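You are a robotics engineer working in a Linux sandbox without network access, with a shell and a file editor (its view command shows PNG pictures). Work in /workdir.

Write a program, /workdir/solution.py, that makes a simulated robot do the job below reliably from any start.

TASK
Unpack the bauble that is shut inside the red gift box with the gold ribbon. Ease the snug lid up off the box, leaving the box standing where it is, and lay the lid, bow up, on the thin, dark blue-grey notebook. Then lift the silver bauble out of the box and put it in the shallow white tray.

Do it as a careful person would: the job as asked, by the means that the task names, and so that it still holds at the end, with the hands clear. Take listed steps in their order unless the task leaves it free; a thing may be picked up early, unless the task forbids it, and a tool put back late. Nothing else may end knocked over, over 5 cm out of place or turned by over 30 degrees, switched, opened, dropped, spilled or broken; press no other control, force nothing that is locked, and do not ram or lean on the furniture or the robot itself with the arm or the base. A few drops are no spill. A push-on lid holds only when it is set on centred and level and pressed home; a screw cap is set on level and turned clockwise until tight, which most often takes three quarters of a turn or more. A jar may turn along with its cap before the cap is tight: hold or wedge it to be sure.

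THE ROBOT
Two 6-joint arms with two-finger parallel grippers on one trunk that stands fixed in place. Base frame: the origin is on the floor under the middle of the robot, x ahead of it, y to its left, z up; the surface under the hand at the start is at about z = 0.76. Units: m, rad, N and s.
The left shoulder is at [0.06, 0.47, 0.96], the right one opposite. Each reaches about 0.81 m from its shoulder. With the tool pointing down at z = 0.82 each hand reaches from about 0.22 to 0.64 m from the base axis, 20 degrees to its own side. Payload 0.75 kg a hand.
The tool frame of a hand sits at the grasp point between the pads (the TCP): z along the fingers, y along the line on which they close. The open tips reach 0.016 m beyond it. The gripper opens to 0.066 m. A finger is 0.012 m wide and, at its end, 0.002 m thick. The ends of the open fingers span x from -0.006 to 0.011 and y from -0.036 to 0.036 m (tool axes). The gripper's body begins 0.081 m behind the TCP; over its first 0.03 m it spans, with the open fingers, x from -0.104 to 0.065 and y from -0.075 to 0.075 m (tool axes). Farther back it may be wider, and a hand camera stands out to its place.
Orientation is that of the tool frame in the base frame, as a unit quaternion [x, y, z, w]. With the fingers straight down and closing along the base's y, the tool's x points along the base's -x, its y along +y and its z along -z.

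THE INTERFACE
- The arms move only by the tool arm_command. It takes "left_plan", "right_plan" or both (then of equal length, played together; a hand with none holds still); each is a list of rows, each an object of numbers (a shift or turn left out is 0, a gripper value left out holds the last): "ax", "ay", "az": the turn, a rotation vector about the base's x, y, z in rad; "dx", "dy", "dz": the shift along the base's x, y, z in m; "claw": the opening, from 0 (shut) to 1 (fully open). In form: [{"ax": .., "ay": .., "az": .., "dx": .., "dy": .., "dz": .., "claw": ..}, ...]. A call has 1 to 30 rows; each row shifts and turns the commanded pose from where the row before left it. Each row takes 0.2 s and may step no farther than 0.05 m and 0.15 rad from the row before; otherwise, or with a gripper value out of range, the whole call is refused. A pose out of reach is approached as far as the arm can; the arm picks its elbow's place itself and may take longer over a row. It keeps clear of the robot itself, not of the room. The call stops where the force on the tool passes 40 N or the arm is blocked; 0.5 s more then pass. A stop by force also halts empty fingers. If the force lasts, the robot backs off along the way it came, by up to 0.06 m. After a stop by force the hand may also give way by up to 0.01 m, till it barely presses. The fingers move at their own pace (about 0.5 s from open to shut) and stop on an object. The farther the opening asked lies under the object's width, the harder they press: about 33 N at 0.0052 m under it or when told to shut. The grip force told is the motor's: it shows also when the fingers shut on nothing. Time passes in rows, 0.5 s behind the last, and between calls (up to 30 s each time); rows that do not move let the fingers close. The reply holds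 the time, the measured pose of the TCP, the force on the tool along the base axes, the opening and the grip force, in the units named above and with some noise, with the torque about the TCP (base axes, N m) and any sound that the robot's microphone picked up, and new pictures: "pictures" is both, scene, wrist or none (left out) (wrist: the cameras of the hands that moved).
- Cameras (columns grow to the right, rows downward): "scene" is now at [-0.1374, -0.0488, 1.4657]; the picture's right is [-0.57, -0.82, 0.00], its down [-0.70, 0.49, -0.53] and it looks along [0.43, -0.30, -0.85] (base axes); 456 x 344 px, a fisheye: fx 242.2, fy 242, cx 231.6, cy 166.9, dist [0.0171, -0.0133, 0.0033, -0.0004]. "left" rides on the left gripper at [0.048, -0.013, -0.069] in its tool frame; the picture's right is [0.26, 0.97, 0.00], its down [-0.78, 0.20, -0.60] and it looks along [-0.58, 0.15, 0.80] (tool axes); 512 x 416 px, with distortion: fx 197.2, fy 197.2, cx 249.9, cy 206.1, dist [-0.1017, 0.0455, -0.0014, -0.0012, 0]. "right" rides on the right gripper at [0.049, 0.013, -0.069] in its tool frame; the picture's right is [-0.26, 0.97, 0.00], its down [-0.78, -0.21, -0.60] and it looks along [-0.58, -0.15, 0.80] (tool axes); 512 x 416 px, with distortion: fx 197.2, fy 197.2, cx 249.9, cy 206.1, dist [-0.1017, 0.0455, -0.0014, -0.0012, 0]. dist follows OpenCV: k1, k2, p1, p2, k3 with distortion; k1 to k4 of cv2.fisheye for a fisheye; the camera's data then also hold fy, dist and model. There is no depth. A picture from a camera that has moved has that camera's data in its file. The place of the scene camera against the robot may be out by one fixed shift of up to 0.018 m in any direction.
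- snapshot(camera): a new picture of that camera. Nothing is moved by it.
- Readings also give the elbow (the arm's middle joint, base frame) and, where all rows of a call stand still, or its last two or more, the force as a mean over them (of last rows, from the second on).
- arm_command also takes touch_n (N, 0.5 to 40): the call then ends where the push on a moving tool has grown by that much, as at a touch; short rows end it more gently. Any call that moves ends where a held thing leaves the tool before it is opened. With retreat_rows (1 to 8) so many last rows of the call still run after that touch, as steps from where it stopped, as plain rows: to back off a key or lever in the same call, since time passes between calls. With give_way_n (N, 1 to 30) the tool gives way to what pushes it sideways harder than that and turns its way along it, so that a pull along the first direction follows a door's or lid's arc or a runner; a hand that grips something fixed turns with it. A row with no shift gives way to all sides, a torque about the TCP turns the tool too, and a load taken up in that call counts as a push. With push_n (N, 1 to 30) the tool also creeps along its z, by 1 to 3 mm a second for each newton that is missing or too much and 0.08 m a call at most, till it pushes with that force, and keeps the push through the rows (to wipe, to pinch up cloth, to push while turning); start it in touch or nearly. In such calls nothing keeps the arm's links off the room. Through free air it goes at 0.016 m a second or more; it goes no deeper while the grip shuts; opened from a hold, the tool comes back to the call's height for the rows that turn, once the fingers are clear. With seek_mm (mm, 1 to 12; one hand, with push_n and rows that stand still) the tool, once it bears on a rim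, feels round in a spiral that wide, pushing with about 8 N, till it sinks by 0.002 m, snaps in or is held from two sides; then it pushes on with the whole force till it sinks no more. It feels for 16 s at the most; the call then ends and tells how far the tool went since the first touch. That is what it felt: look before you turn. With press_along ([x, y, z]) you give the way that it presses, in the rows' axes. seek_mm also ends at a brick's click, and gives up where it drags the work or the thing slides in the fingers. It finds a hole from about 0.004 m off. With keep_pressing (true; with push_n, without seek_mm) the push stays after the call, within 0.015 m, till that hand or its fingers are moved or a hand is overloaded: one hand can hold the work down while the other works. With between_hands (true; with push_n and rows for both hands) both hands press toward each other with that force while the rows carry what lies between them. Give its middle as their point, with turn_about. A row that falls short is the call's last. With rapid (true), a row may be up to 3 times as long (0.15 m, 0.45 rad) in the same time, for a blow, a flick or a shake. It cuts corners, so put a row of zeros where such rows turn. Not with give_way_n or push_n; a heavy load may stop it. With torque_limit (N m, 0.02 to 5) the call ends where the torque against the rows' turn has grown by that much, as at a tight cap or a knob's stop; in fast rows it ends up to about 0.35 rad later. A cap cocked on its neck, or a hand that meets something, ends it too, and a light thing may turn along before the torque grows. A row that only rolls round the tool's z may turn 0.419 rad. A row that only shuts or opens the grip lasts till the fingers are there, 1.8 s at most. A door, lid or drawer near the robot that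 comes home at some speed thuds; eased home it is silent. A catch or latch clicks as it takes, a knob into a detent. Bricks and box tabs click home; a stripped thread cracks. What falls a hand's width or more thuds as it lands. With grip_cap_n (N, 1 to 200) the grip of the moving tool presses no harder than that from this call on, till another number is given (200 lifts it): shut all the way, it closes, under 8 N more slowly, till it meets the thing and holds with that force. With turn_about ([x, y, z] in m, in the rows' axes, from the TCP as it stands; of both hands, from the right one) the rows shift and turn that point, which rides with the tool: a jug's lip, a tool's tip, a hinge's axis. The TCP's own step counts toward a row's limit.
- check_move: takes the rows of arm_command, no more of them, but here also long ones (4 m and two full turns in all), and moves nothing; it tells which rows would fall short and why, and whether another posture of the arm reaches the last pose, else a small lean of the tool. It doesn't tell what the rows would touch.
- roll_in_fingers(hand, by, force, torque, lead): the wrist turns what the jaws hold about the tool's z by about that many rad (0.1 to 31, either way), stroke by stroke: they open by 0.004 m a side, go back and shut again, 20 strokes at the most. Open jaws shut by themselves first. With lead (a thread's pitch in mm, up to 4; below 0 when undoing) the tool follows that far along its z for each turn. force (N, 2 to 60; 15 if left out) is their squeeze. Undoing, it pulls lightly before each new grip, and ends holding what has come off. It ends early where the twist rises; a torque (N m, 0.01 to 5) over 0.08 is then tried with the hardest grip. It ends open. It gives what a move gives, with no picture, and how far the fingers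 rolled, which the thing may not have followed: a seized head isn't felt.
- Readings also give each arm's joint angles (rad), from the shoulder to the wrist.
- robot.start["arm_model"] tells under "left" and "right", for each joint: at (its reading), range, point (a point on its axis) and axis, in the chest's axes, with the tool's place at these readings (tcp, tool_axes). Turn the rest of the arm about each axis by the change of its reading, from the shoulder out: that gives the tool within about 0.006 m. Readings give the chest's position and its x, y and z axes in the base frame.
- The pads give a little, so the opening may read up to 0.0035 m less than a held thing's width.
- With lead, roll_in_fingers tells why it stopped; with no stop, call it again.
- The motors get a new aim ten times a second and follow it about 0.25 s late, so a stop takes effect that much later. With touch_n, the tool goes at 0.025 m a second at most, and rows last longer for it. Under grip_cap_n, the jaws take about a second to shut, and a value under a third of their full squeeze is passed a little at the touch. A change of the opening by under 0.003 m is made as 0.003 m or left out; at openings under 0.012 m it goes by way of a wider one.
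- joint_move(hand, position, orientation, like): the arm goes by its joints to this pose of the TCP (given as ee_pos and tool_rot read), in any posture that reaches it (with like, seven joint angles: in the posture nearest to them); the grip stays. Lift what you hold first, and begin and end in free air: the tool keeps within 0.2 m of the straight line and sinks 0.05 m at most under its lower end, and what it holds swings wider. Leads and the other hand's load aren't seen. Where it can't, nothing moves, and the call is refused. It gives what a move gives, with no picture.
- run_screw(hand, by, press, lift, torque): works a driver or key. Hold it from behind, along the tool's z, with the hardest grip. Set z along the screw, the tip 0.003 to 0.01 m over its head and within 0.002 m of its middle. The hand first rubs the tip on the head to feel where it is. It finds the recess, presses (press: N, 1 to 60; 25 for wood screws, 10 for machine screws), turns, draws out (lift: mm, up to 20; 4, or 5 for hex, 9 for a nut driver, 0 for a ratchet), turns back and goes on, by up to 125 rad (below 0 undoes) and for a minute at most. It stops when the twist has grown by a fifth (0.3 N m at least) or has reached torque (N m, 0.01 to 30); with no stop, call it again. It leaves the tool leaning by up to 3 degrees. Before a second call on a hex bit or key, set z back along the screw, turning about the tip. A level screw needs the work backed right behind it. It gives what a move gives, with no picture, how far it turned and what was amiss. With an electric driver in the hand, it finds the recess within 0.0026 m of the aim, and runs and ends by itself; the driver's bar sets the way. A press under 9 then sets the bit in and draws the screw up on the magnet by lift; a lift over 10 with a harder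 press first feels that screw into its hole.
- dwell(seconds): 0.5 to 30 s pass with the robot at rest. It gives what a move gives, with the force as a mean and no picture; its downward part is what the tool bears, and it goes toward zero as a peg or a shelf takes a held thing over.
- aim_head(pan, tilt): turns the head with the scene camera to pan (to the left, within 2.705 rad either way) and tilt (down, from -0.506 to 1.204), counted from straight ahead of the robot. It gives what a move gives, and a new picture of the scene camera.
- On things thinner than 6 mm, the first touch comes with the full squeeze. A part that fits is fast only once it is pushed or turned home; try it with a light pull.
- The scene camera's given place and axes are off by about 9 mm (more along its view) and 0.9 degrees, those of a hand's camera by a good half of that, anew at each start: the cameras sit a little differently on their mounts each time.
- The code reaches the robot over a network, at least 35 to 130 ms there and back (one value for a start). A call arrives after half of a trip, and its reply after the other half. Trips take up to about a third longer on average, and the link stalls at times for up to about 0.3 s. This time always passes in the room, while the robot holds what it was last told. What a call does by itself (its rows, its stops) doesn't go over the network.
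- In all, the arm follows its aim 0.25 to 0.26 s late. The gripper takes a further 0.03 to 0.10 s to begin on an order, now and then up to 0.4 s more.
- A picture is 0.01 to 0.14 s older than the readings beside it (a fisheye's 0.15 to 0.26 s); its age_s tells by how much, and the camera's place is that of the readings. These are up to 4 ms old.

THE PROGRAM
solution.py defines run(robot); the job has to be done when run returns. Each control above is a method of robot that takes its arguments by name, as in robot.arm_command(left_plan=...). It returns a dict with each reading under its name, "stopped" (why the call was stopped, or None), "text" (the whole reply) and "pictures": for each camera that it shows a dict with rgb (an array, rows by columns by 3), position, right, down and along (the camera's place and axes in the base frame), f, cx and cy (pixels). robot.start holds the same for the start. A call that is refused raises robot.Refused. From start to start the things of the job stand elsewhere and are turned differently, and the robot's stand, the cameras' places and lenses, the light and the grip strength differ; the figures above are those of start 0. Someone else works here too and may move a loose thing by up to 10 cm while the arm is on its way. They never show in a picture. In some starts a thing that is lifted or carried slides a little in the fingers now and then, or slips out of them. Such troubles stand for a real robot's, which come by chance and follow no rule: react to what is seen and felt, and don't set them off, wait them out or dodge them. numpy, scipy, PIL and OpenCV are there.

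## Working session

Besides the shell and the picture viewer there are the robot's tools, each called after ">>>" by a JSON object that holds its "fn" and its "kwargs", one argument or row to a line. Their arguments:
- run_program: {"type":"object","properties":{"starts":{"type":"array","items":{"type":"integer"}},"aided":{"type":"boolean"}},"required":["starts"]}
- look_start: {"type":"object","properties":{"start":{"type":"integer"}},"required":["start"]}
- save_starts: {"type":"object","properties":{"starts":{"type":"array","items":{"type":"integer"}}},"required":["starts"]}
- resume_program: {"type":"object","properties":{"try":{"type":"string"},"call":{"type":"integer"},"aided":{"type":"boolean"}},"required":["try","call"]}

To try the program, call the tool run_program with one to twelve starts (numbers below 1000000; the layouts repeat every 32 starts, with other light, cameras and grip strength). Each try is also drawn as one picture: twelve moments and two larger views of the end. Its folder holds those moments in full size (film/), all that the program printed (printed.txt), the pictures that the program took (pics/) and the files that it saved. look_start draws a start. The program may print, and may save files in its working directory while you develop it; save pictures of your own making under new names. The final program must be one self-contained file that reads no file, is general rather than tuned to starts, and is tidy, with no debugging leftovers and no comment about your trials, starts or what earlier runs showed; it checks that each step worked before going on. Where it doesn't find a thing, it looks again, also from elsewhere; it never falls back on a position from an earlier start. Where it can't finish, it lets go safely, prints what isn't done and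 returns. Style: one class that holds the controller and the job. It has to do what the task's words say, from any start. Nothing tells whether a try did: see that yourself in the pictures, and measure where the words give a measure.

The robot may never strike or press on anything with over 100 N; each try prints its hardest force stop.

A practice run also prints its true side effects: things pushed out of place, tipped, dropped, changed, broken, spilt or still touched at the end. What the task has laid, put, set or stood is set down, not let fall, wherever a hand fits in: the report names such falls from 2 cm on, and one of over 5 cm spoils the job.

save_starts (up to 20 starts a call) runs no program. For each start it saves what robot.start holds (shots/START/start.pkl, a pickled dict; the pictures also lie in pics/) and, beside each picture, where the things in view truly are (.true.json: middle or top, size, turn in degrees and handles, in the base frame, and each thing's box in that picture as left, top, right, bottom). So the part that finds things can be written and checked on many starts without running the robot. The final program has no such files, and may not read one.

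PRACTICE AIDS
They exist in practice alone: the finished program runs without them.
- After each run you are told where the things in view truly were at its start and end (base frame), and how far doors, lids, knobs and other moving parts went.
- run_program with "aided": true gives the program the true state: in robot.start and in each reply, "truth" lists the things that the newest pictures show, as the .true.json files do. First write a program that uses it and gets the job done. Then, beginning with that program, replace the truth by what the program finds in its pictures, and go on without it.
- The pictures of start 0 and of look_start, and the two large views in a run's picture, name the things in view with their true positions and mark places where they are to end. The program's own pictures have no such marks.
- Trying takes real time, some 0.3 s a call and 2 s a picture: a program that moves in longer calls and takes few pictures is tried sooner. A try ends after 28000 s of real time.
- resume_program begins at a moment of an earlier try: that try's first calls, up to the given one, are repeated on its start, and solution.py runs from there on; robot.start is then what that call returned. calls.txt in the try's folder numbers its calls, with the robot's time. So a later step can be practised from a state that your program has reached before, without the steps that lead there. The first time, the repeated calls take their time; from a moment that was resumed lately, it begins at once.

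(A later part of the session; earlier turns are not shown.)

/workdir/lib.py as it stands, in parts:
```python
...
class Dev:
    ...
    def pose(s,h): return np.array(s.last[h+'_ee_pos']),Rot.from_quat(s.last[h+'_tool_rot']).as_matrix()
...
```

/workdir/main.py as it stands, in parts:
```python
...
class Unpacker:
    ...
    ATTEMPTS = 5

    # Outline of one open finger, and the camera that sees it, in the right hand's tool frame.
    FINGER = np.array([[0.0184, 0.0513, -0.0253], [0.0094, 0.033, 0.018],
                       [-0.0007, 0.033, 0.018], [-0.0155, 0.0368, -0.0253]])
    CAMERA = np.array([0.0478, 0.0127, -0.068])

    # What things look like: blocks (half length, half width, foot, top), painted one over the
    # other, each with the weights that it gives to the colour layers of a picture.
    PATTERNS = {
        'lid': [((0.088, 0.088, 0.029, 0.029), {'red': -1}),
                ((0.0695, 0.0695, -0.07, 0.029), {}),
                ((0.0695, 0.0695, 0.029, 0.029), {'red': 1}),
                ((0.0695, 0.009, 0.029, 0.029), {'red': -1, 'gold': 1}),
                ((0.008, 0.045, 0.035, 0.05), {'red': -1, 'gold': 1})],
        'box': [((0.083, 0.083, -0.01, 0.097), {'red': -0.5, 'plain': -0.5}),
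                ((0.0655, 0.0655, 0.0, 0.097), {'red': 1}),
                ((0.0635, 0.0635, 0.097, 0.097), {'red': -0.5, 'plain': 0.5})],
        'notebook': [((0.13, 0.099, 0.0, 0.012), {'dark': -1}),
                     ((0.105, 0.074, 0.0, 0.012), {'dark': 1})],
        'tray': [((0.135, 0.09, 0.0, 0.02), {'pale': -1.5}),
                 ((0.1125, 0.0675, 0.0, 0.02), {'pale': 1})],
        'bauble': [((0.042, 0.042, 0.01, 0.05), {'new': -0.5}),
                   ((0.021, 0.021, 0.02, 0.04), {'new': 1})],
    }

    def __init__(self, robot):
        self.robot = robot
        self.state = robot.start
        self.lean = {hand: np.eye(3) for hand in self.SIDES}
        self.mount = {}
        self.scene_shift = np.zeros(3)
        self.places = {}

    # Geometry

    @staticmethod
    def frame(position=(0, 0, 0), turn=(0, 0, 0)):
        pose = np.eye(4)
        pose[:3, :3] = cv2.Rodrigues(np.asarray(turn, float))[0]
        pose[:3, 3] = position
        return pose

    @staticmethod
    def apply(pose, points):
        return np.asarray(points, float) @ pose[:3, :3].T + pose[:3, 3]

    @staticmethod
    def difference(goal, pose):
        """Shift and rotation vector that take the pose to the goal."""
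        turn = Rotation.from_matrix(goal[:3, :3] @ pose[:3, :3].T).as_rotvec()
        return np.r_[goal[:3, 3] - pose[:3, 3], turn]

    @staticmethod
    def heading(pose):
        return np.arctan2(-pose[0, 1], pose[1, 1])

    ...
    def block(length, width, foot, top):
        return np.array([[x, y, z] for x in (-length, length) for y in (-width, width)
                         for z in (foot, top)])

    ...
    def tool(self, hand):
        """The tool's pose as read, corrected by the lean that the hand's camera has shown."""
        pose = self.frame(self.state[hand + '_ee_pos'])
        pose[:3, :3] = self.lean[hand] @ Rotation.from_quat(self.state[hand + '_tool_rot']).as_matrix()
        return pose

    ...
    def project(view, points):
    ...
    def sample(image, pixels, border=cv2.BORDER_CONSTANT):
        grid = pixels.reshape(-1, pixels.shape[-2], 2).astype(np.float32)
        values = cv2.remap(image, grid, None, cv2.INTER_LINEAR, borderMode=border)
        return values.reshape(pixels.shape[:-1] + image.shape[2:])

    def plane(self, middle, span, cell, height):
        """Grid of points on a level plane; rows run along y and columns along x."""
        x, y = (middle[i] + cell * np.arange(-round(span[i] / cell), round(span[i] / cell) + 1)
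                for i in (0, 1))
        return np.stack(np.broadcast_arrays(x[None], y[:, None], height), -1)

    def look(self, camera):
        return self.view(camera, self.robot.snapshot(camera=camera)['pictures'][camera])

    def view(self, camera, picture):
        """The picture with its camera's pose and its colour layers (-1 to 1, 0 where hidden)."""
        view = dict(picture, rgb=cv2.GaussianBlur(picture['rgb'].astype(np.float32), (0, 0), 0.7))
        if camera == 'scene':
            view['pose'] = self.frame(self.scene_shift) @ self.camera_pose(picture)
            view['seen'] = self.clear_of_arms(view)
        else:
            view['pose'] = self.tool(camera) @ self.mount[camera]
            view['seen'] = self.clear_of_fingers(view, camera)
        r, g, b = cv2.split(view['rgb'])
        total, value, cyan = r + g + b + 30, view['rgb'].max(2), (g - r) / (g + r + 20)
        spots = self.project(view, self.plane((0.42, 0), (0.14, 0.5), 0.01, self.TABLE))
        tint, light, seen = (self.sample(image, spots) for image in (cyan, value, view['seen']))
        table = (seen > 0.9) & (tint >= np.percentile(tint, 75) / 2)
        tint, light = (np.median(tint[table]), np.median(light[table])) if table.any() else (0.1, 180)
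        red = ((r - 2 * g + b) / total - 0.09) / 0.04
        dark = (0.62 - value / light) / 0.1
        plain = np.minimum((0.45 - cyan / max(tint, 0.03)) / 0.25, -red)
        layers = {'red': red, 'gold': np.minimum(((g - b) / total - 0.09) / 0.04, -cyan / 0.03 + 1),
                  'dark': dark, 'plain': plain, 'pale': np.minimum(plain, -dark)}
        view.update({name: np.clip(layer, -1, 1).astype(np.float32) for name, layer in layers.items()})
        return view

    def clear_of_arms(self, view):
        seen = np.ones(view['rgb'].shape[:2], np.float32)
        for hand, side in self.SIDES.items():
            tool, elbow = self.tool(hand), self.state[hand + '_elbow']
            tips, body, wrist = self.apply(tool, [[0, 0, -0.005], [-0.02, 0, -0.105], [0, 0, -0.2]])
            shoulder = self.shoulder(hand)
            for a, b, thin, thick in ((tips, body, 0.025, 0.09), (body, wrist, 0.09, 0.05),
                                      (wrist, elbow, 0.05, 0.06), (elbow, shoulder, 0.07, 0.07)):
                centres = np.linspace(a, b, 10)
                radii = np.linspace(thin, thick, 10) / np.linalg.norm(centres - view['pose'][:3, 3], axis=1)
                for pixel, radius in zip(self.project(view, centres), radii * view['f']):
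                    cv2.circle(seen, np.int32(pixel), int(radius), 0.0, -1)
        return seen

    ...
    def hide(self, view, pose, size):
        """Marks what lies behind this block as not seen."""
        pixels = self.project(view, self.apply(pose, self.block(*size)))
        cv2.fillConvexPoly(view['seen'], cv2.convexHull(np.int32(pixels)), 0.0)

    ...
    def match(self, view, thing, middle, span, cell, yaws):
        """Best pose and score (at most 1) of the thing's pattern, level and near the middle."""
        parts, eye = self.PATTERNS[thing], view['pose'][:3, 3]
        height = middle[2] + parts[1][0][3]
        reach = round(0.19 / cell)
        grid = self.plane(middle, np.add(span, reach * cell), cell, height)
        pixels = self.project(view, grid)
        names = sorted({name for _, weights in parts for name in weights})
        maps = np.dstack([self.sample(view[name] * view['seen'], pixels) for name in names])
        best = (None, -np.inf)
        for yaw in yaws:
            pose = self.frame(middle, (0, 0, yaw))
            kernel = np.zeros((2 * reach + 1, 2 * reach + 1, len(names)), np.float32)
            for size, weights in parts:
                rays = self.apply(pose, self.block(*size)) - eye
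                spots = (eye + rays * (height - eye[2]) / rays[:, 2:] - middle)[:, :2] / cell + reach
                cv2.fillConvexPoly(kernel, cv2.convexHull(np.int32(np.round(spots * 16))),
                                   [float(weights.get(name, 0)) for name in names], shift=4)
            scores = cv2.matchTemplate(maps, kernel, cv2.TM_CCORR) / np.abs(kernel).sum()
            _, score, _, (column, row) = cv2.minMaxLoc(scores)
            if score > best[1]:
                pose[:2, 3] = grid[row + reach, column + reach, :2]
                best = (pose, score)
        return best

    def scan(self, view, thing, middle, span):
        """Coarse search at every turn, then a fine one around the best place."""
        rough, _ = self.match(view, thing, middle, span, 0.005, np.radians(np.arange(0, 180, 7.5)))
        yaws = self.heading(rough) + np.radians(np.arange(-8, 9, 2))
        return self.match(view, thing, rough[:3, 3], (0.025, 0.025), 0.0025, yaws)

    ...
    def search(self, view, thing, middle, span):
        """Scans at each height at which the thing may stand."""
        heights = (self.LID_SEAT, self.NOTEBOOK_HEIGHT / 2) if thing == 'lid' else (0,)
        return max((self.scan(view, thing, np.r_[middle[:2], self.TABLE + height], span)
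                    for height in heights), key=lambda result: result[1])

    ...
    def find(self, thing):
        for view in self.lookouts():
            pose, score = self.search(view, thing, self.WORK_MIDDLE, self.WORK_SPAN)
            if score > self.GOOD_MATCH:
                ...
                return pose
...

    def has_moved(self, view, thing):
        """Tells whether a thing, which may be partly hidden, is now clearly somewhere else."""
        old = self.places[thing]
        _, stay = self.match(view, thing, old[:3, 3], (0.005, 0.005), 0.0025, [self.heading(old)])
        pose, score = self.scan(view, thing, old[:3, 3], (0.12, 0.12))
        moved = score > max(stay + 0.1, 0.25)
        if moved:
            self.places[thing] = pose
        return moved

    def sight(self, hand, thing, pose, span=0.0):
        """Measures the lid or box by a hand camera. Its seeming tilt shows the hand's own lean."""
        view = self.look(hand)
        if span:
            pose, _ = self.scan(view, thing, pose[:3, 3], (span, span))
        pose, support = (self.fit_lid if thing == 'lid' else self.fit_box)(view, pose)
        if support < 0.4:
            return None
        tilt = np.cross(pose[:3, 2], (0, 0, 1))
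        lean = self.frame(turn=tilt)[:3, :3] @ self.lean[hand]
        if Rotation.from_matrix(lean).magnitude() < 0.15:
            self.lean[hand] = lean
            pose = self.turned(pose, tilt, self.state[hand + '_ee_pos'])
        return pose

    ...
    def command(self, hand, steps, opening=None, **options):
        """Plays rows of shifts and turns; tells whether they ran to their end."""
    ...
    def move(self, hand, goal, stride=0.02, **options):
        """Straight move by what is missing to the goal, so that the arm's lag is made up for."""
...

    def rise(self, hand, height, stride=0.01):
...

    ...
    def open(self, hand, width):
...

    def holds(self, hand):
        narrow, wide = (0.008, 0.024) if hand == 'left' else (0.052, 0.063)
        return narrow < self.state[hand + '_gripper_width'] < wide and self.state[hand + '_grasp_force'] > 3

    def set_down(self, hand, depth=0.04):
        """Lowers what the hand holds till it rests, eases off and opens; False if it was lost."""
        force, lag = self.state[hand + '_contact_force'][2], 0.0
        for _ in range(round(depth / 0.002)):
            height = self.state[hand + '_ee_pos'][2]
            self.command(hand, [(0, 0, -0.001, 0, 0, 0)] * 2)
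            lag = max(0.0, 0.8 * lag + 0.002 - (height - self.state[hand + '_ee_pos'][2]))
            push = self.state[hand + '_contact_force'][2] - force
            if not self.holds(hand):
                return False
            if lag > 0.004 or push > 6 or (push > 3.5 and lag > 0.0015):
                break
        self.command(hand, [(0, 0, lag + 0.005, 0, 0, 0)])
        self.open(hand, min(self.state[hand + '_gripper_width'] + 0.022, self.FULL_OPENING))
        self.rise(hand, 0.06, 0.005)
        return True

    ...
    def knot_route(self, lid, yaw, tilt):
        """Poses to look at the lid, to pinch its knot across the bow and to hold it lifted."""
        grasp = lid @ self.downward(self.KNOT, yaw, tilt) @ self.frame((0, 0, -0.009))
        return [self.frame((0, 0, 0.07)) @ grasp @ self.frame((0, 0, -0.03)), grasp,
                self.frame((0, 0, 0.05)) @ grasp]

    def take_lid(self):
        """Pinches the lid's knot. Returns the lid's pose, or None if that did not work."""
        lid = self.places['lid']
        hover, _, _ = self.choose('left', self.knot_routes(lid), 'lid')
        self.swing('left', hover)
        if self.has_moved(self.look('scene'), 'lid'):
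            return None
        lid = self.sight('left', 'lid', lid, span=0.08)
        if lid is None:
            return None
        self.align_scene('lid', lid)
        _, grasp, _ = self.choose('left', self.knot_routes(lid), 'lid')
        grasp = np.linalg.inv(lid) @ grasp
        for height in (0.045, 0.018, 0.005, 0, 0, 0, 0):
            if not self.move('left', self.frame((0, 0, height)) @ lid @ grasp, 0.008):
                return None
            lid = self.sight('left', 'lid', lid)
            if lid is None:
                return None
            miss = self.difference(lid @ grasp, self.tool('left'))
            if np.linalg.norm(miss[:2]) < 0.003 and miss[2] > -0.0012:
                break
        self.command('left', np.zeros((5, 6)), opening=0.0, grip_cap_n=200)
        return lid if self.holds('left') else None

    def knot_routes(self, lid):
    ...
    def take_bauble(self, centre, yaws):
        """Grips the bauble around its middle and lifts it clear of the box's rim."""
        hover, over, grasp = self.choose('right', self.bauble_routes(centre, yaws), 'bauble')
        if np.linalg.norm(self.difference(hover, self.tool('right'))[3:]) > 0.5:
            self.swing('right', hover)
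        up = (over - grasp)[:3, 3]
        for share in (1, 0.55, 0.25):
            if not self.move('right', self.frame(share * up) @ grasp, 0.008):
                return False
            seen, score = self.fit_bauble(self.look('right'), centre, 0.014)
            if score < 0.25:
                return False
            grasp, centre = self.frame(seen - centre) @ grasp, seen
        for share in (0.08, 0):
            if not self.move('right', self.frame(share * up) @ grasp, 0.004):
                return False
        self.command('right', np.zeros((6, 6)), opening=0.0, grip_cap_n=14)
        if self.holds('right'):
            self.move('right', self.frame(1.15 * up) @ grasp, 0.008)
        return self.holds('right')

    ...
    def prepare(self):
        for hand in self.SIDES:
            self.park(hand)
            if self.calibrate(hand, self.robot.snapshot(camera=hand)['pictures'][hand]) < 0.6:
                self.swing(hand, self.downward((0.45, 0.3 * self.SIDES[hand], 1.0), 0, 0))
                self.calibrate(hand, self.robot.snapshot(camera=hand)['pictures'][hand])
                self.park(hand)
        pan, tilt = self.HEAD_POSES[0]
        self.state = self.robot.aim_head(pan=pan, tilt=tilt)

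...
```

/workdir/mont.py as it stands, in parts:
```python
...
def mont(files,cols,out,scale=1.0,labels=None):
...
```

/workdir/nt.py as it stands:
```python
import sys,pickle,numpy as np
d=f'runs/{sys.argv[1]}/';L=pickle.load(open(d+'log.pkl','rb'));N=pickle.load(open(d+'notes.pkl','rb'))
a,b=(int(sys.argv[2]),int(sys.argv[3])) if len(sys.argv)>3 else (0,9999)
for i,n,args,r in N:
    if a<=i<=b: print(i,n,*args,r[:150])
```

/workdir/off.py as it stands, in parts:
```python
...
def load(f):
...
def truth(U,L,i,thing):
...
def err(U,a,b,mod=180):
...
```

```bash
cd /workdir && python3 - <<'E'
s=open('main.py').read()
def rep(a,b):
    global s
    assert s.count(a)==1,(s.count(a),a)
    s=s.replace(a,b)
rep("""        'lid': [((0.088, 0.088, 0.029, 0.029), {'red': -1}),
                ((0.0695, 0.0695, -0.07, 0.029), {}),
                ((0.0695, 0.0695, 0.029, 0.029), {'red': 1}),
""","""        'lid': [((0.088, 0.088, -0.1, 0.029), {'red': -1.5}),
                ((0.0655, 0.0655, -0.1, 0.0), {'red': 1}),
                ((0.0695, 0.0695, 0.0, 0.029), {'red': 1}),
""")
rep("((0.083, 0.083, -0.01, 0.097), {'red': -0.5, 'plain': -0.5})","((0.083, 0.083, 0.0, 0.097), {'red': -0.5, 'plain': -1})")
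rep("((0.13, 0.099, 0.0, 0.012), {'dark': -1})","((0.13, 0.099, 0.0, 0.012), {'dark': -1.5})")
rep("other, each with the weights","other and cut off at the table, each with the weights")
rep("""        layers = {'red': red, 'gold': np.minimum(((g - b) / total - 0.09) / 0.04, -cyan / 0.03 + 1),
                  'dark': dark, 'plain': plain, 'pale': np.minimum(plain, -dark)}
""","""        gold = np.minimum(((g - b) / total - 0.09) / 0.04, 1 - cyan / 0.03)
        top = self.table_top((plain < 0) & (dark < 0) & (red < 0))
        layers = {'red': red, 'gold': gold, 'plain': plain, 'dark': np.where(top, dark, -1),
                  'pale': np.where(top, np.minimum(plain, -dark), -1)}
""")
rep("""    def clear_of_arms(self, view):
""","""    @staticmethod
    def table_top(coloured):
        \"\"\"The table in a picture: the hull of the larger patches that have its colour.\"\"\"
        patches = cv2.morphologyEx(np.uint8(coloured), cv2.MORPH_OPEN, np.ones((5, 5), np.uint8))
        outlines, _ = cv2.findContours(patches, cv2.RETR_EXTERNAL, cv2.CHAIN_APPROX_SIMPLE)
        large = [outline for outline in outlines if cv2.contourArea(outline) > 1200]
        top = np.zeros_like(patches)
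        return cv2.fillConvexPoly(top, cv2.convexHull(np.vstack(large)), 1) if large else top

    def clear_of_arms(self, view):
""")
rep("height = middle[2] + parts[1][0][3]","height = middle[2] + parts[0][0][3]")
rep("""        best = (None, -np.inf)
""","""        seen = self.sample(view['seen'], pixels)
        best = (None, -np.inf)
""")
rep("""                rays = self.apply(pose, self.block(*size)) - eye
""","""                rays = np.maximum(self.apply(pose, self.block(*size)), (-np.inf, -np.inf, self.TABLE)) - eye
""")
rep("""            scores = cv2.matchTemplate(maps, kernel, cv2.TM_CCORR) / np.abs(kernel).sum()
""","""            weight = np.abs(kernel).sum(2)
            judged = 0.8 * cv2.matchTemplate(seen, weight, cv2.TM_CCORR) + 0.2 * weight.sum()
            scores = cv2.matchTemplate(maps, kernel, cv2.TM_CCORR) / judged
""")
rep("heights = (self.LID_SEAT, self.NOTEBOOK_HEIGHT / 2) if thing == 'lid' else (0,)","heights = (self.LID_SEAT, self.BOX_HEIGHT, self.NOTEBOOK_HEIGHT / 2) if thing == 'lid' else (0,)")
rep("moved = score > max(stay + 0.1, 0.25)","moved = score > max(stay + 0.15, self.GOOD_MATCH)")
rep("""            pose, _ = self.scan(view, thing, pose[:3, 3], (span, span))
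""","""            pose, score = self.search(view, thing, pose[:3, 3], (span, span))
            if score < 0.35:
                return None
""")
rep("""        if support < 0.4:
            return None
""","""        if support < 0.5:
            return None
""")
rep("""        return [self.frame((0, 0, 0.07)) @ grasp @ self.frame((0, 0, -0.03)), grasp,
                self.frame((0, 0, 0.05)) @ grasp]
""","""        hover = self.frame((0, 0, 0.07)) @ grasp @ self.frame((0, 0, -0.03))
        hover[2, 3] = max(hover[2, 3], 0.95)
        return [hover, grasp, self.frame((0, 0, 0.05)) @ grasp]
""")
rep("""    def set_down(self, hand, depth=0.04):""","""    def set_down(self, hand):""")
rep("for _ in range(round(depth / 0.002)):","for _ in range(30):")
rep("""                break
        self.command(hand, [(0, 0, lag + 0.005, 0, 0, 0)])
""","""                break
        else:
            raise RuntimeError(f'nothing was felt under what the {hand} hand holds')
        self.command(hand, [(0, 0, lag + 0.005, 0, 0, 0)])
""")
rep("""        self.command('left', np.zeros((5, 6)), opening=0.0, grip_cap_n=200)
        return lid if self.holds('left') else None
""","""        return lid if self.grip('left', 200) else None
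""")
rep("""        self.command('right', np.zeros((6, 6)), opening=0.0, grip_cap_n=14)
        if self.holds('right'):
""","""        if self.grip('right', 14):
""")
rep("""    def holds(self, hand):
""","""    def grip(self, hand, force):
        self.command(hand, np.zeros((6, 6)), opening=0.0, grip_cap_n=force)
        self.taken_at[hand] = self.tool(hand)
        return self.holds(hand)

    def holds(self, hand):
""")
rep("""        self.places = {}
""","""        self.places = {}
        self.taken_at = {}
""")
rep("""        for hand in self.SIDES:
            if self.holds(hand):
                self.set_down(hand, depth=0.2)
""","""        \"\"\"Puts what a hand still holds back where it was taken, and clears the hands away.\"\"\"
        for hand in self.SIDES:
            if self.holds(hand):
                above = self.taken_at[hand].copy()
                above[2, 3] = 0.93
                self.rise(hand, max(0, above[2, 3] - self.state[hand + '_ee_pos'][2]))
                self.move(hand, above)
                self.move(hand, self.frame((0, 0, 0.03)) @ self.taken_at[hand], 0.008)
                self.set_down(hand)
""")
open('main.py','w').write(s)
E
cat > o5.py <<'E'
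from off import *
# head-camera checks: first look, other heights, best false match, and tracking while hidden
for f in sorted(glob.glob('runs/009*/log.pkl')+glob.glob('runs/01[01]*/log.pkl')):
    L,U=load(f);i=[i for i,x in enumerate(L) if x[0]=='aim_head'][0];U.state=L[i][2]
    pic=U.state['pictures']['scene'];s=f[5:16]
    for th in('lid','notebook','tray'):
        v=U.view('scene',pic);p,sc=U.search(v,th,U.WORK_MIDDLE,U.WORK_SPAN);U.places[th]=p;T=truth(U,L,i,th);e=err(U,p,T,90)
        if th=='lid':
            e0=e*[1,1,0,0];s+=f" lid {sc:.2f} z{e[2]:.0f} alt "+' '.join(f'{U.scan(v,th,np.r_[p[:2,3],z],(.1,.1))[1]:.2f}' for z in(.857,.766))
        else:
            U.hide(v,p,(.12,.08,0,.02));s+=f' {th[:4]} {sc:.2f}/{U.search(v,th,U.WORK_MIDDLE,U.WORK_SPAN)[1]:.2f} {(e-e0)[:2].round().astype(int)}'
    for j in range(i+1,len(L)):
        o=L[j][2]
        if 'scene' in o.get('pictures',{}):
            U.state=o;v=U.view('scene',o['pictures']['scene']);lid=truth(U,L,j,'lid');th=None
            if lid[2,3]<.82 and o['left_gripper_width']<.02: th='notebook'
            if lid[2,3]<.78 and o['left_ee_pos'][2]>1 and 'box' not in U.places:
                p,sc=U.search(v,'lid',U.WORK_MIDDLE,U.WORK_SPAN);s+=f' |L {sc:.2f} {(err(U,p,lid,90)-e0)[:3].round().astype(int)}'
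                p,sc=U.search(v,'box',U.WORK_MIDDLE,U.WORK_SPAN);U.places['box']=p;s+=f' B {sc:.2f} {(err(U,p,truth(U,L,j,"box"),90)-e0)[[0,1,3]].round().astype(int)}';th='notebook'
            if o['right_ee_pos'][2]<.86 and o['right_gripper_width']<.062 and o['right_ee_pos'][1]<-.2: th='tray'
            if th:
                U.hide(v,U.frame(e0[:3]/1000)@lid,(.08,.08,-.005,.035));old=U.places[th]
                s+=f" |{th[0]} {U.match(v,th,old[:3,3],(.005,.005),.0025,[U.heading(old)])[1]:.2f}/{U.scan(v,th,old[:3,3],(.12,.12))[1]:.2f}"
    print(s)
E
python3 o5.py
```

```text
Traceback (most recent call last):
  File "/workdir/o5.py", line 1, in <module>
    from off import *
  File "/workdir/off.py", line 2, in <module>
    import main
  File "/workdir/main.py", line 4, in <module>
    from scipy.spatial.transform import Rotation
  File "scipy/spatial/_ckdtree.pyx", line 11, in init scipy.spatial._ckdtree
  File "/workdir/nt.py", line 2, in <module>
    d=f'runs/{sys.argv[1]}/';L=pickle.load(open(d+'log.pkl','rb'));N=pickle.load(open(d+'notes.pkl','rb'))
              ~~~~~~~~^^^
IndexError: list index out of range
```

```bash
cd /workdir && mv nt.py notes.py && rm -rf __pycache__ && python3 o5.py 2>&1 | tail -22
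```

```text
009_start32 lid 0.81 z0 alt 0.69 0.65 note 0.91/0.68 [-4 -6] tray 0.81/0.58 [3 2] |L 0.80 [ 5 -6 -6] B 0.75 [ 4 -4  0] |n 0.63/0.63 |t 0.79/0.79
009_start34 lid 0.76 z0 alt 0.65 0.62 note 0.91/0.62 [-1  0] tray 0.89/0.63 [5 2] |n 0.67/0.67 |L 0.72 [ 7  3 -6] B 0.79 [ 2  2 -1] |n 0.74/0.74 |t 0.82/0.82
009_start37 lid 0.84 z0 alt 0.73 0.61 note 0.90/0.64 [-5  5] tray 0.89/0.60 [ 2 -6] |n 0.27/0.60 |L 0.77 [-3  7 -6] B 0.72 [ 0 -1 -1] |n 0.32/0.57 |t 0.85/0.85
009_start41 lid 0.81 z0 alt 0.69 0.64 note 0.90/0.66 [ 2 -3] tray 0.86/0.61 [-2 -2] |n 0.73/0.73 |L 0.75 [ 8  2 -6] B 0.78 [ 3 -3 -1] |n 0.69/0.70 |t 0.77/0.77
009_start48 lid 0.80 z0 alt 0.68 0.66 note 0.91/0.67 [-5 -6] tray 0.88/0.73 [12  0] |n 0.72/0.73 |L 0.81 [ 1 -1 -6] B 0.74 [ 4 -2  0] |n 0.75/0.75 |t 0.82/0.83
009_start52 lid 0.81 z0 alt 0.70 0.61 note 0.61/0.57 [-34  26] tray 0.88/0.59 [-1  0] |L 0.78 [ 4 -3 -6] B 0.76 [ 1 -3 -1] |n 0.47/0.56 |t 0.85/0.86
010_start35 lid 0.79 z0 alt 0.69 0.64 note 0.93/0.68 [ 0 -4] tray 0.91/0.62 [ 4 -2] |L 0.78 [ 5 -2 -6] B 0.79 [1 1 1] |n 0.74/0.74
010_start36 lid 0.81 z0 alt 0.72 0.59 note 0.95/0.67 [0 4] tray 0.91/0.60 [  3 -11] |n 0.74/0.74 |L 0.78 [ 3  6 -6] B 0.77 [-2  2 -1] |n 0.75/0.75
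010_start38 lid 0.82 z0 alt 0.72 0.65 note 0.94/0.66 [ 2 -1] tray 0.89/0.59 [6 2] |n 0.77/0.77 |L 0.77 [ 1 -1 -6] B 0.83 [-1 -2  1] |n 0.75/0.75
010_start39 lid 0.83 z0 alt 0.73 0.65 note 0.95/0.67 [-3  0] tray 0.85/0.62 [ 3 -4] |n 0.77/0.77 |L 0.83 [-3  5 -6] B 0.80 [2 1 1] |n 0.76/0.76
010_start40 lid 0.81 z0 alt 0.70 0.62 note 0.88/0.68 [ 6 -1] tray 0.90/0.62 [ 5 -4] |n 0.67/0.69 |L 0.79 [ 2  2 -6] B 0.80 [2 2 2] |n 0.69/0.69
010_start42 lid 0.66 z0 alt 0.57 0.58 note 0.90/0.69 [ 8 -1] tray 0.84/0.60 [6 3] |n 0.71/0.71 |L 0.71 [13  3 -6] B 0.76 [ 6  2 -2] |n 0.74/0.74
010_start43 lid 0.79 z0 alt 0.68 0.66 note 0.95/0.66 [-3 -1] tray 0.90/0.63 [ 4 -4] |L 0.80 [ 4 -1 -6] B 0.80 [ 4 -1 -1] |n 0.75/0.75
010_start52 lid 0.82 z0 alt 0.71 0.65 note 0.66/0.51 [-4 -2] tray 0.89/0.62 [1 0] |L 0.78 [ 2  0 -6] B 0.77 [ 1 -2 -1] |n 0.33/0.55
011_start44 lid 0.83 z0 alt 0.72 0.63 note 0.94/0.68 [7 4] tray 0.91/0.62 [-7  0] |n 0.73/0.73 |L 0.83 [13  5 -6] B 0.78 [ 0 -1 -1] |n 0.74/0.75 |t 0.82/0.84
011_start45 lid 0.78 z0 alt 0.67 0.68 note 0.92/0.65 [ 5 -3] tray 0.85/0.63 [7 5] |n 0.72/0.72 |L 0.75 [ 2  0 -6] B 0.74 [ 4  4 -5] |n 0.73/0.73 |t 0.74/0.75
011_start46 lid 0.82 z0 alt 0.71 0.67 note 0.93/0.68 [ 5 -1] tray 0.87/0.62 [-2  1] |L 0.80 [ 9  1 -6] B 0.82 [ 4 -1 -2] |n 0.73/0.73 |t 0.76/0.77
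011_start47 lid 0.76 z0 alt 0.66 0.70 note 0.90/0.68 [ 1 -8] tray 0.90/0.63 [10  2] |n 0.69/0.69 |L 0.83 [ 6 -7 -6] B 0.80 [ 5 -2  0] |n 0.71/0.71 |t 0.86/0.86
011_start49 lid 0.78 z0 alt 0.68 0.61 note 0.94/0.65 [-6  2] tray 0.91/0.63 [ 8 -7] |n 0.75/0.75 |L 0.77 [-3  3 -6] B 0.80 [-1  0  2] |n 0.74/0.74 |t 0.86/0.86
011_start52 lid 0.82 z0 alt 0.71 0.65 note 0.66/0.51 [-4 -2] tray 0.89/0.62 [1 0] |L 0.78 [ 5 -1 -6] B 0.77 [ 1 -3 -1] |n 0.35/0.56 |t 0.85/0.85
```

```bash
cd /workdir && cat > o6.py <<'E'
from off import *
ims=[]
for f,which in (('009_start52',0),('010_start52',0),('010_start52',-1),('009_start37',5)):
    L,U=load(f'runs/{f}/log.pkl');o=[o for n,k,o in L[1:] if 'scene' in o.get('pictures',{})][which];U.state=o
    v=U.view('scene',o['pictures']['scene'])
    ims+=[o['pictures']['scene']['rgb'][:,:,::-1]]+[cv2.cvtColor(np.uint8(127+127*v[n]*v['seen']),cv2.COLOR_GRAY2BGR) for n in('dark','plain')]
mont([i[20:280] for i in ims],3,'v/a.png',1.0)
E
python3 o6.py
```

```text
(no output)
```

View /workdir/v/a.png

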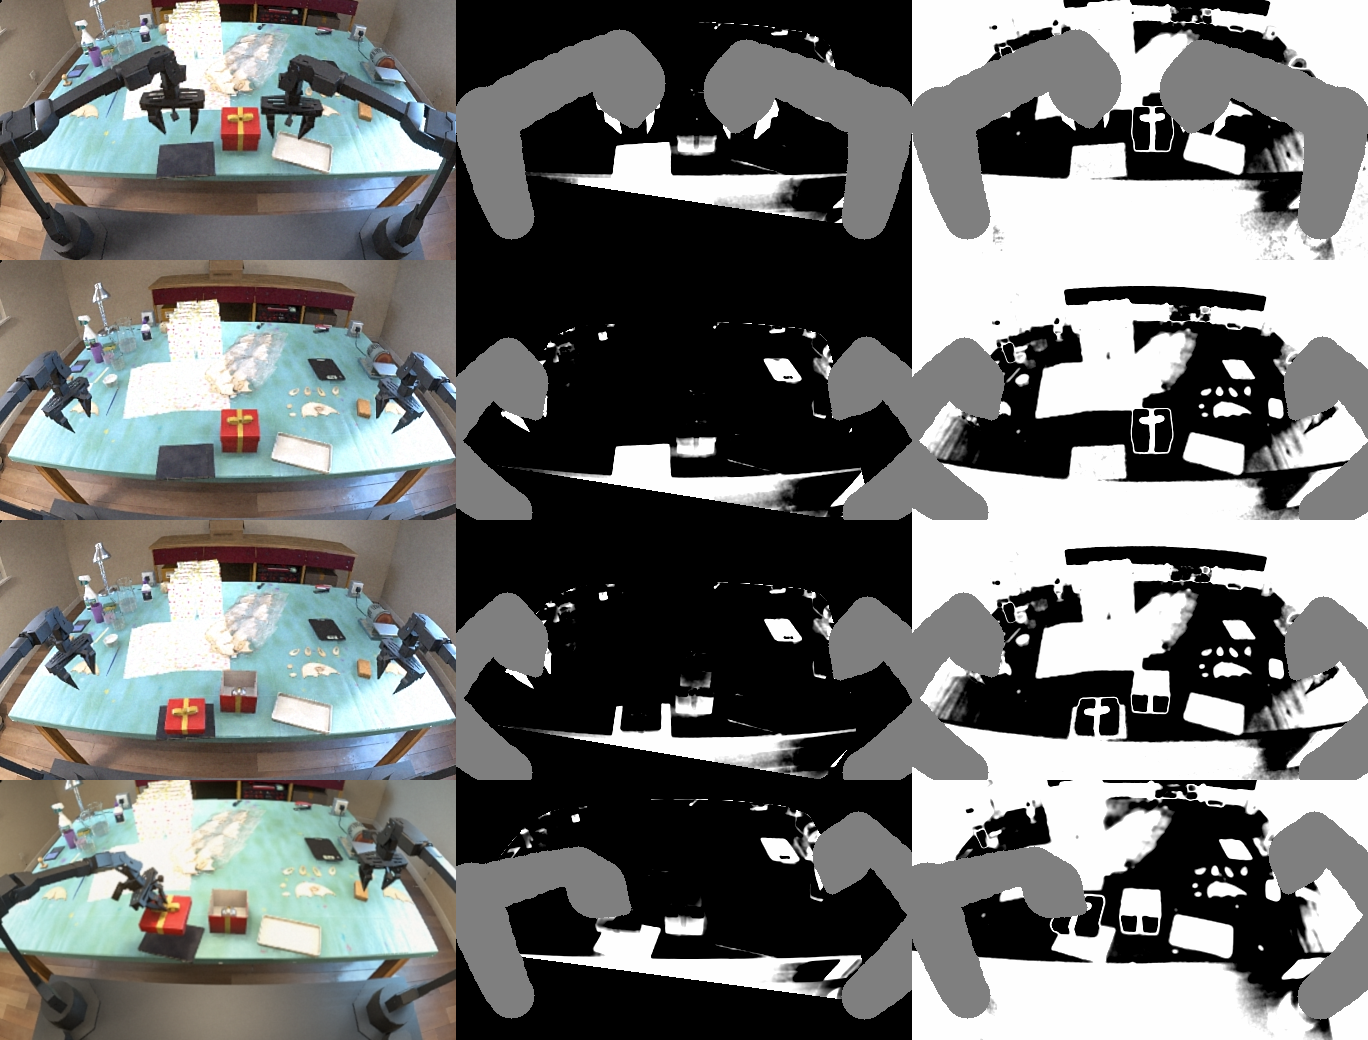

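```bash
cd /workdir && cat > ed.py <<'E'
s=open('main.py').read()
def rep(a,b):
    global s
    assert s.count(a)==1,(s.count(a),a)
    s=s.replace(a,b)
def cut(a,b,new=''):
    global s
    i=s.index(a);j=s.index(b,i);s=s[:i]+new+s[j:]
def done(): open('main.py','w').write(s)
E
python3 - <<'E'
import ed
from ed import rep,cut,done
cut("        top = self.table_top(","        view.update(","""        layers = {'red': red, 'gold': gold, 'plain': plain,
                  'dark': np.minimum(dark, -red), 'pale': np.minimum(plain, -dark)}
""")
cut("    @staticmethod\n    def table_top","    def clear_of_arms")
rep("""            for a, b, thin, thick in ((tips, body, 0.025, 0.09),""","""            jaws = self.state[hand + '_gripper_width'] / 2 + 0.018
            for a, b, thin, thick in ((tips, body, jaws, 0.095),""")
cut("        maps = np.dstack([self.sample(view[name]","        for yaw in yaws:\n            pose = self.frame(middle","""        maps = np.dstack([self.sample(view[name] * view['seen'], pixels) for name in names])
        if thing in ('notebook', 'tray'):
            maps[grid[..., 0] < self.table_edge + self.scene_shift[0]] = -1
        seen = self.sample(view['seen'], pixels)
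        best = (None, -np.inf)
""")
cut("            weight = np.abs(kernel).sum(2)","            _, score, _, (column","""            scores = 1
            for half in (np.maximum(kernel, 0), np.minimum(kernel, 0)):
                weight = np.abs(half).sum(2)
                judged = 0.85 * cv2.matchTemplate(seen, weight, cv2.TM_CCORR) + 0.15 * weight.sum()
                agreement = cv2.matchTemplate(maps, half, cv2.TM_CCORR) / judged
                scores = scores * np.sqrt(np.maximum(agreement, 0))
""")
rep('''        """Best pose and score (at most 1) of the thing's pattern, level and near the middle."""''','''        """Best level pose of the thing's pattern near the middle, and its score from 0 to 1.

        What should show and what should not are scored apart, over the parts that are seen.
        """''')
rep("""    def search(self, view""","""    def find_table_edge(self, view):
        \"\"\"The x from which on the table's colour prevails; the dark floor lies before it.\"\"\"
        grid = self.plane((0.24, 0), (0.16, 0.45), 0.004, self.TABLE)
        other = self.sample(np.maximum(view['plain'], view['dark']) * view['seen'], self.project(view, grid))
        return np.median(grid[0, np.cumsum(other + 0.5, 1).argmax(1), 0]) if False else np.median(grid[0, np.cumsum(other - 0.5, 1).argmax(1), 0])

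    def search(self, view""")
rep("np.median(grid[0, np.cumsum(other + 0.5, 1).argmax(1), 0]) if False else ","")
rep("""        self.places = {}
""","""        self.table_edge = 0.0
        self.places = {}
""")
rep("""        self.state = self.robot.aim_head(pan=pan, tilt=tilt)

    def let_go""","""        self.state = self.robot.aim_head(pan=pan, tilt=tilt)
        self.table_edge = self.find_table_edge(self.look('scene'))

    def let_go""")
done()
E
sed -i "s/pic=U.state\['pictures'\]\['scene'\];s=f\[5:16\]/pic=U.state['pictures']['scene'];U.table_edge=U.find_table_edge(U.view('scene',pic));s=f[5:16].replace('start','')+f' e{U.table_edge:.2f}'/" o5.py; python3 o5.py 2>&1 | tail -22
```

```text
009_32 e0.20 lid 0.80 z0 alt 0.66 0.61 note 0.91/0.29 [-1 -6] tray 0.83/0.56 [3 2] |L 0.80 [ 5 -6 -6] B 0.71 [ 4 -4 -2] |n 0.48/0.49 |t 0.82/0.82
009_34 e0.20 lid 0.73 z0 alt 0.59 0.61 note 0.92/0.00 [-1  0] tray 0.90/0.55 [5 2] |n 0.63/0.63 |L 0.72 [ 7  3 -6] B 0.74 [ 4  2 -1] |n 0.63/0.65 |t 0.87/0.87
009_37 e0.31 lid 0.84 z0 alt 0.71 0.58 note 0.91/0.28 [-5  5] tray 0.87/0.43 [ 2 -6] |n 0.62/0.66 |L 0.77 [-3  7 -6] B 0.70 [ 0 -1 -1] |n 0.49/0.52 |t 0.85/0.85
009_41 e0.21 lid 0.80 z0 alt 0.65 0.60 note 0.91/0.25 [ 2 -3] tray 0.86/0.56 [-2 -2] |n 0.73/0.73 |L 0.75 [ 8  2 -6] B 0.74 [ 3 -3 -2] |n 0.57/0.57 |t 0.79/0.80
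009_48 e0.26 lid 0.79 z0 alt 0.65 0.62 note 0.92/0.00 [-5 -6] tray 0.88/0.76 [12  0] |n 0.73/0.73 |L 0.81 [ 1 -1 -6] B 0.71 [ 4 -2  0] |n 0.63/0.63 |t 0.85/0.85
009_52 e0.33 lid 0.80 z0 alt 0.67 0.57 note 0.81/0.57 [6 1] tray 0.87/0.51 [4 2] |L 0.78 [ 7  0 -6] B 0.74 [ 6 -1 -1] |n 0.37/0.57 |t 0.85/0.86
010_35 e0.21 lid 0.78 z0 alt 0.64 0.63 note 0.93/0.00 [ 0 -4] tray 0.92/0.32 [ 4 -2] |L 0.78 [ 5 -2 -6] B 0.72 [1 1 1] |n 0.61/0.61
010_36 e0.20 lid 0.80 z0 alt 0.68 0.57 note 0.95/0.00 [0 4] tray 0.91/0.62 [  3 -11] |n 0.71/0.71 |L 0.78 [ 3  6 -6] B 0.73 [-2  2 -1] |n 0.64/0.64
010_38 e0.20 lid 0.80 z0 alt 0.68 0.63 note 0.94/0.00 [ 2 -1] tray 0.89/0.31 [6 2] |n 0.72/0.72 |L 0.77 [ 1 -1 -6] B 0.76 [-1 -2  1] |n 0.64/0.64
010_39 e0.20 lid 0.82 z0 alt 0.70 0.63 note 0.95/0.00 [-3  0] tray 0.85/0.57 [ 3 -4] |n 0.77/0.77 |L 0.83 [-3  5 -6] B 0.74 [2 1 1] |n 0.66/0.66
010_40 e0.30 lid 0.80 z0 alt 0.67 0.60 note 0.87/0.00 [ 6 -1] tray 0.90/0.32 [ 5 -4] |n 0.59/0.66 |L 0.79 [ 2  2 -6] B 0.76 [2 2 0] |n 0.00/0.00
010_42 e0.20 lid 0.58 z-65 alt 0.42 0.58 note 0.90/0.00 [-42   6] tray 0.85/0.45 [-44  11] |n 0.33/0.35 |L 0.69 [-37  10  -6] B 0.69 [-44   9  -2] |n 0.00/0.00
010_43 e0.21 lid 0.78 z0 alt 0.64 0.65 note 0.95/0.00 [-3 -1] tray 0.90/0.44 [ 4 -4] |L 0.80 [ 4 -1 -6] B 0.73 [ 4 -1  1] |n 0.65/0.65
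010_52 e0.32 lid 0.81 z0 alt 0.68 0.63 note 0.83/0.00 [ 4 -2] tray 0.90/0.37 [1 0] |L 0.78 [ 2  0 -6] B 0.74 [ 1 -2 -1] |n 0.42/0.58
011_44 e0.20 lid 0.82 z0 alt 0.69 0.61 note 0.94/0.00 [7 4] tray 0.91/0.62 [-7  0] |n 0.72/0.72 |L 0.83 [13  5 -6] B 0.73 [ 3 -1 -1] |n 0.54/0.55 |t 0.87/0.88
011_45 e0.22 lid 0.75 z0 alt 0.61 0.67 note 0.92/0.00 [ 5 -3] tray 0.86/0.38 [7 5] |n 0.64/0.64 |L 0.75 [ 2  0 -6] B 0.68 [ 4  1 -3] |n 0.54/0.54 |t 0.76/0.78
011_46 e0.19 lid 0.81 z0 alt 0.68 0.64 note 0.93/0.17 [ 5 -1] tray 0.88/0.57 [-2  1] |L 0.80 [ 9  1 -6] B 0.76 [ 4 -1 -2] |n 0.58/0.58 |t 0.82/0.82
011_47 e0.22 lid 0.74 z0 alt 0.60 0.69 note 0.90/0.00 [ 1 -8] tray 0.91/0.38 [10  2] |n 0.70/0.69 |L 0.83 [ 6 -7 -6] B 0.72 [ 5 -2  0] |n 0.35/0.35 |t 0.85/0.85
011_49 e0.21 lid 0.76 z0 alt 0.62 0.60 note 0.94/0.00 [-6  2] tray 0.92/0.44 [ 8 -7] |n 0.74/0.74 |L 0.77 [-3  3 -6] B 0.73 [2 0 2] |n 0.59/0.60 |t 0.86/0.87
011_52 e0.32 lid 0.81 z0 alt 0.68 0.63 note 0.83/0.00 [ 4 -2] tray 0.90/0.37 [1 0] |L 0.78 [ 5 -1 -6] B 0.74 [ 1 -3 -1] |n 0.43/0.59 |t 0.86/0.86
```

```bash
cd /workdir && python3 - <<'E'
from ed import rep,cut,done
cut("        maps = np.dstack([self.sample(view[name]","        best = (None","""        seen = self.sample(view['seen'], pixels)
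        if thing in ('notebook', 'tray'):
            seen[grid[..., 0] < self.table_edge + self.scene_shift[0] + 0.01] = 0
        maps = np.dstack([self.sample(view[name], pixels) * seen for name in names])
""")
cut("        heights = (self.LID_SEAT, self.BOX","        return max((self.scan","""        heights = self.lid_heights if thing == 'lid' else [0]
""")
rep("""        self.places = {}
""","""        self.lid_heights = [self.LID_SEAT]
        self.places = {}
""")
rep("""        clear = 0.043 if on_box else 0.02
""","""        clear = 0.043 if on_box else 0.02
        self.lid_heights = [self.NOTEBOOK_HEIGHT / 2, self.LID_SEAT, self.BOX_HEIGHT]
""")
rep("moved = score > max(stay + 0.15, self.GOOD_MATCH)","moved = score > max(stay + 0.15, self.GOOD_MATCH) and np.linalg.norm((pose - old)[:2, 3]) > 0.012")
rep("GOOD_MATCH = 0.5\n","GOOD_MATCH = 0.55\n")
rep("""        shift = np.r_[measured[:2, 3] - self.places[thing][:2, 3], 0]
        if np.linalg.norm(self.scene_shift + shift) < 0.05:
""","""        x, y, z = (measured - self.places[thing])[:3, 3]
        shift = np.array([x, y, 0])
        if abs(z) < 0.02 and np.linalg.norm(self.scene_shift + shift) < 0.055:
""")
rep("""        lid, view = self.find('lid'), self.look('scene')
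        self.hide(view, lid, (0.075, 0.075, 0, 0.035))
        self.has_moved(view, 'notebook')
        x, y, z = self.apply(np.linalg.inv(self.places['notebook']), lid[:3, 3])
        return abs(x) < 0.05 and abs(y) < 0.03 and z < self.LID_SEAT / 2
""","""        view = self.look('scene')
        middle = self.apply(self.places['notebook'], (0, 0, self.NOTEBOOK_HEIGHT))
        lid, score = self.scan(view, 'lid', middle, (0.1, 0.1))
        self.hide(view, lid, (0.075, 0.075, 0, 0.035))
        self.has_moved(view, 'notebook')
        x, y, _ = self.apply(np.linalg.inv(self.places['notebook']), lid[:3, 3])
        return score > self.GOOD_MATCH and abs(x) < 0.05 and abs(y) < 0.03
""")
done()
E
sed -i "s/p,sc=U.search(v,'lid',U.WORK_MIDDLE,U.WORK_SPAN);s+=f' |L/p,sc=U.scan(v,'lid',np.r_[U.places['notebook'][:2,3],.772],(.1,.1));s+=f' |L/; s/{U.scan(v,th,old\[:3,3\],(.12,.12))\[1\]:.2f}/{(r:=U.scan(v,th,old[:3,3],(.12,.12)))[1]:.2f} d{np.linalg.norm((r[0]-old)[:2,3])*1000:.0f}/" o5.py; python3 o5.py 2>&1 | tail -22 | sed 's/lid .* note/note/'
```

```text
009_32 e0.20 note 0.90/0.29 [-4 -6] tray 0.80/0.55 [3 2] |L 0.81 [ 2 -6  0] B 0.71 [ 4 -4 -2] |n 0.46/0.46 d0 |t 0.78/0.78 d3
009_34 e0.20 note 0.91/0.00 [-1  0] tray 0.88/0.55 [5 2] |n 0.61/0.61 d3 |L 0.74 [5 2 0] B 0.74 [ 4  2 -1] |n 0.62/0.62 d0 |t 0.84/0.84 d3
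009_37 e0.31 note 0.91/0.29 [-5  5] tray 0.84/0.43 [ 2 -4] |n 0.60/0.60 d3 |L 0.80 [-5  5  0] B 0.70 [ 0 -1 -1] |n 0.55/0.55 d3 |t 0.82/0.82 d3
009_41 e0.21 note 0.90/0.25 [ 2 -3] tray 0.83/0.56 [-2 -2] |n 0.71/0.71 d3 |L 0.75 [ 5 -1  0] B 0.74 [ 3 -3 -2] |n 0.56/0.57 d4 |t 0.74/0.75 d7
009_48 e0.26 note 0.91/0.00 [-5 -6] tray 0.90/0.76 [7 0] |n 0.71/0.71 d4 |L 0.82 [-5 -3  0] B 0.71 [ 4 -2  0] |n 0.62/0.62 d6 |t 0.84/0.84 d3
009_52 e0.33 note 0.87/0.57 [1 1] tray 0.85/0.62 [1 2] |L 0.80 [2 0 0] B 0.74 [ 6 -1 -1] |n 0.54/0.54 d3 |t 0.84/0.85 d3
010_35 e0.21 note 0.93/0.00 [ 0 -4] tray 0.91/0.32 [ 4 -2] |L 0.81 [ 2 -4  0] B 0.72 [1 1 1] |n 0.61/0.61 d6
010_36 e0.20 note 0.95/0.00 [0 4] tray 0.91/0.61 [  3 -11] |n 0.71/0.71 d0 |L 0.80 [0 4 0] B 0.73 [-2  2 -1] |n 0.64/0.64 d0
010_38 e0.20 note 0.94/0.00 [ 2 -1] tray 0.89/0.31 [6 2] |n 0.72/0.72 d3 |L 0.79 [-2 -3  0] B 0.76 [-1 -2  1] |n 0.64/0.64 d3
010_39 e0.20 note 0.95/0.00 [-3  0] tray 0.85/0.57 [ 3 -4] |n 0.77/0.77 d3 |L 0.84 [-5  2  0] B 0.74 [2 1 1] |n 0.66/0.66 d0
010_40 e0.30 note 0.91/0.00 [-2 -1] tray 0.90/0.32 [ 5 -4] |n 0.55/0.57 d27 |L 0.82 [-1 -1  0] B 0.76 [2 2 0] |n 0.09/0.09 d4
010_42 e0.20 note 0.90/0.00 [10 -1] tray 0.85/0.31 [9 3] |n 0.68/0.68 d6 |L 0.71 [10  0  0] B 0.69 [ 8  2 -2] |n 0.51/0.50 d3
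010_43 e0.21 note 0.95/0.00 [-3 -1] tray 0.90/0.32 [ 4 -4] |L 0.80 [-1 -1  0] B 0.73 [ 4 -1  1] |n 0.65/0.65 d3
010_52 e0.32 note 0.86/0.01 [-1 -2] tray 0.89/0.38 [1 0] |L 0.81 [-1 -3  0] B 0.74 [ 1 -2 -1] |n 0.53/0.53 d3
011_44 e0.20 note 0.94/0.00 [7 4] tray 0.91/0.62 [-7  0] |n 0.73/0.73 d0 |L 0.85 [8 3 0] B 0.73 [ 3 -1 -1] |n 0.55/0.56 d3 |t 0.86/0.88 d3
011_45 e0.22 note 0.92/0.00 [ 5 -3] tray 0.86/0.27 [7 5] |n 0.64/0.64 d0 |L 0.75 [-1 -3  0] B 0.68 [ 4  1 -3] |n 0.54/0.54 d0 |t 0.76/0.78 d8
011_46 e0.19 note 0.93/0.17 [ 5 -1] tray 0.88/0.57 [-2  1] |L 0.83 [4 1 0] B 0.76 [ 4 -1 -2] |n 0.58/0.58 d3 |t 0.82/0.82 d4
011_47 e0.22 note 0.89/0.00 [ 4 -8] tray 0.91/0.38 [10  2] |n 0.69/0.69 d3 |L 0.84 [ 3 -7  0] B 0.72 [ 5 -2  0] |n 0.35/0.35 d0 |t 0.85/0.85 d4
011_49 e0.21 note 0.94/0.00 [-6  2] tray 0.91/0.33 [ 8 -7] |n 0.74/0.74 d3 |L 0.77 [-6  1  0] B 0.73 [2 0 2] |n 0.60/0.60 d0 |t 0.86/0.86 d3
011_52 e0.32 note 0.86/0.01 [-1 -2] tray 0.89/0.38 [1 0] |L 0.81 [ 0 -3  0] B 0.74 [ 1 -3 -1] |n 0.53/0.54 d3 |t 0.85/0.85 d0
```

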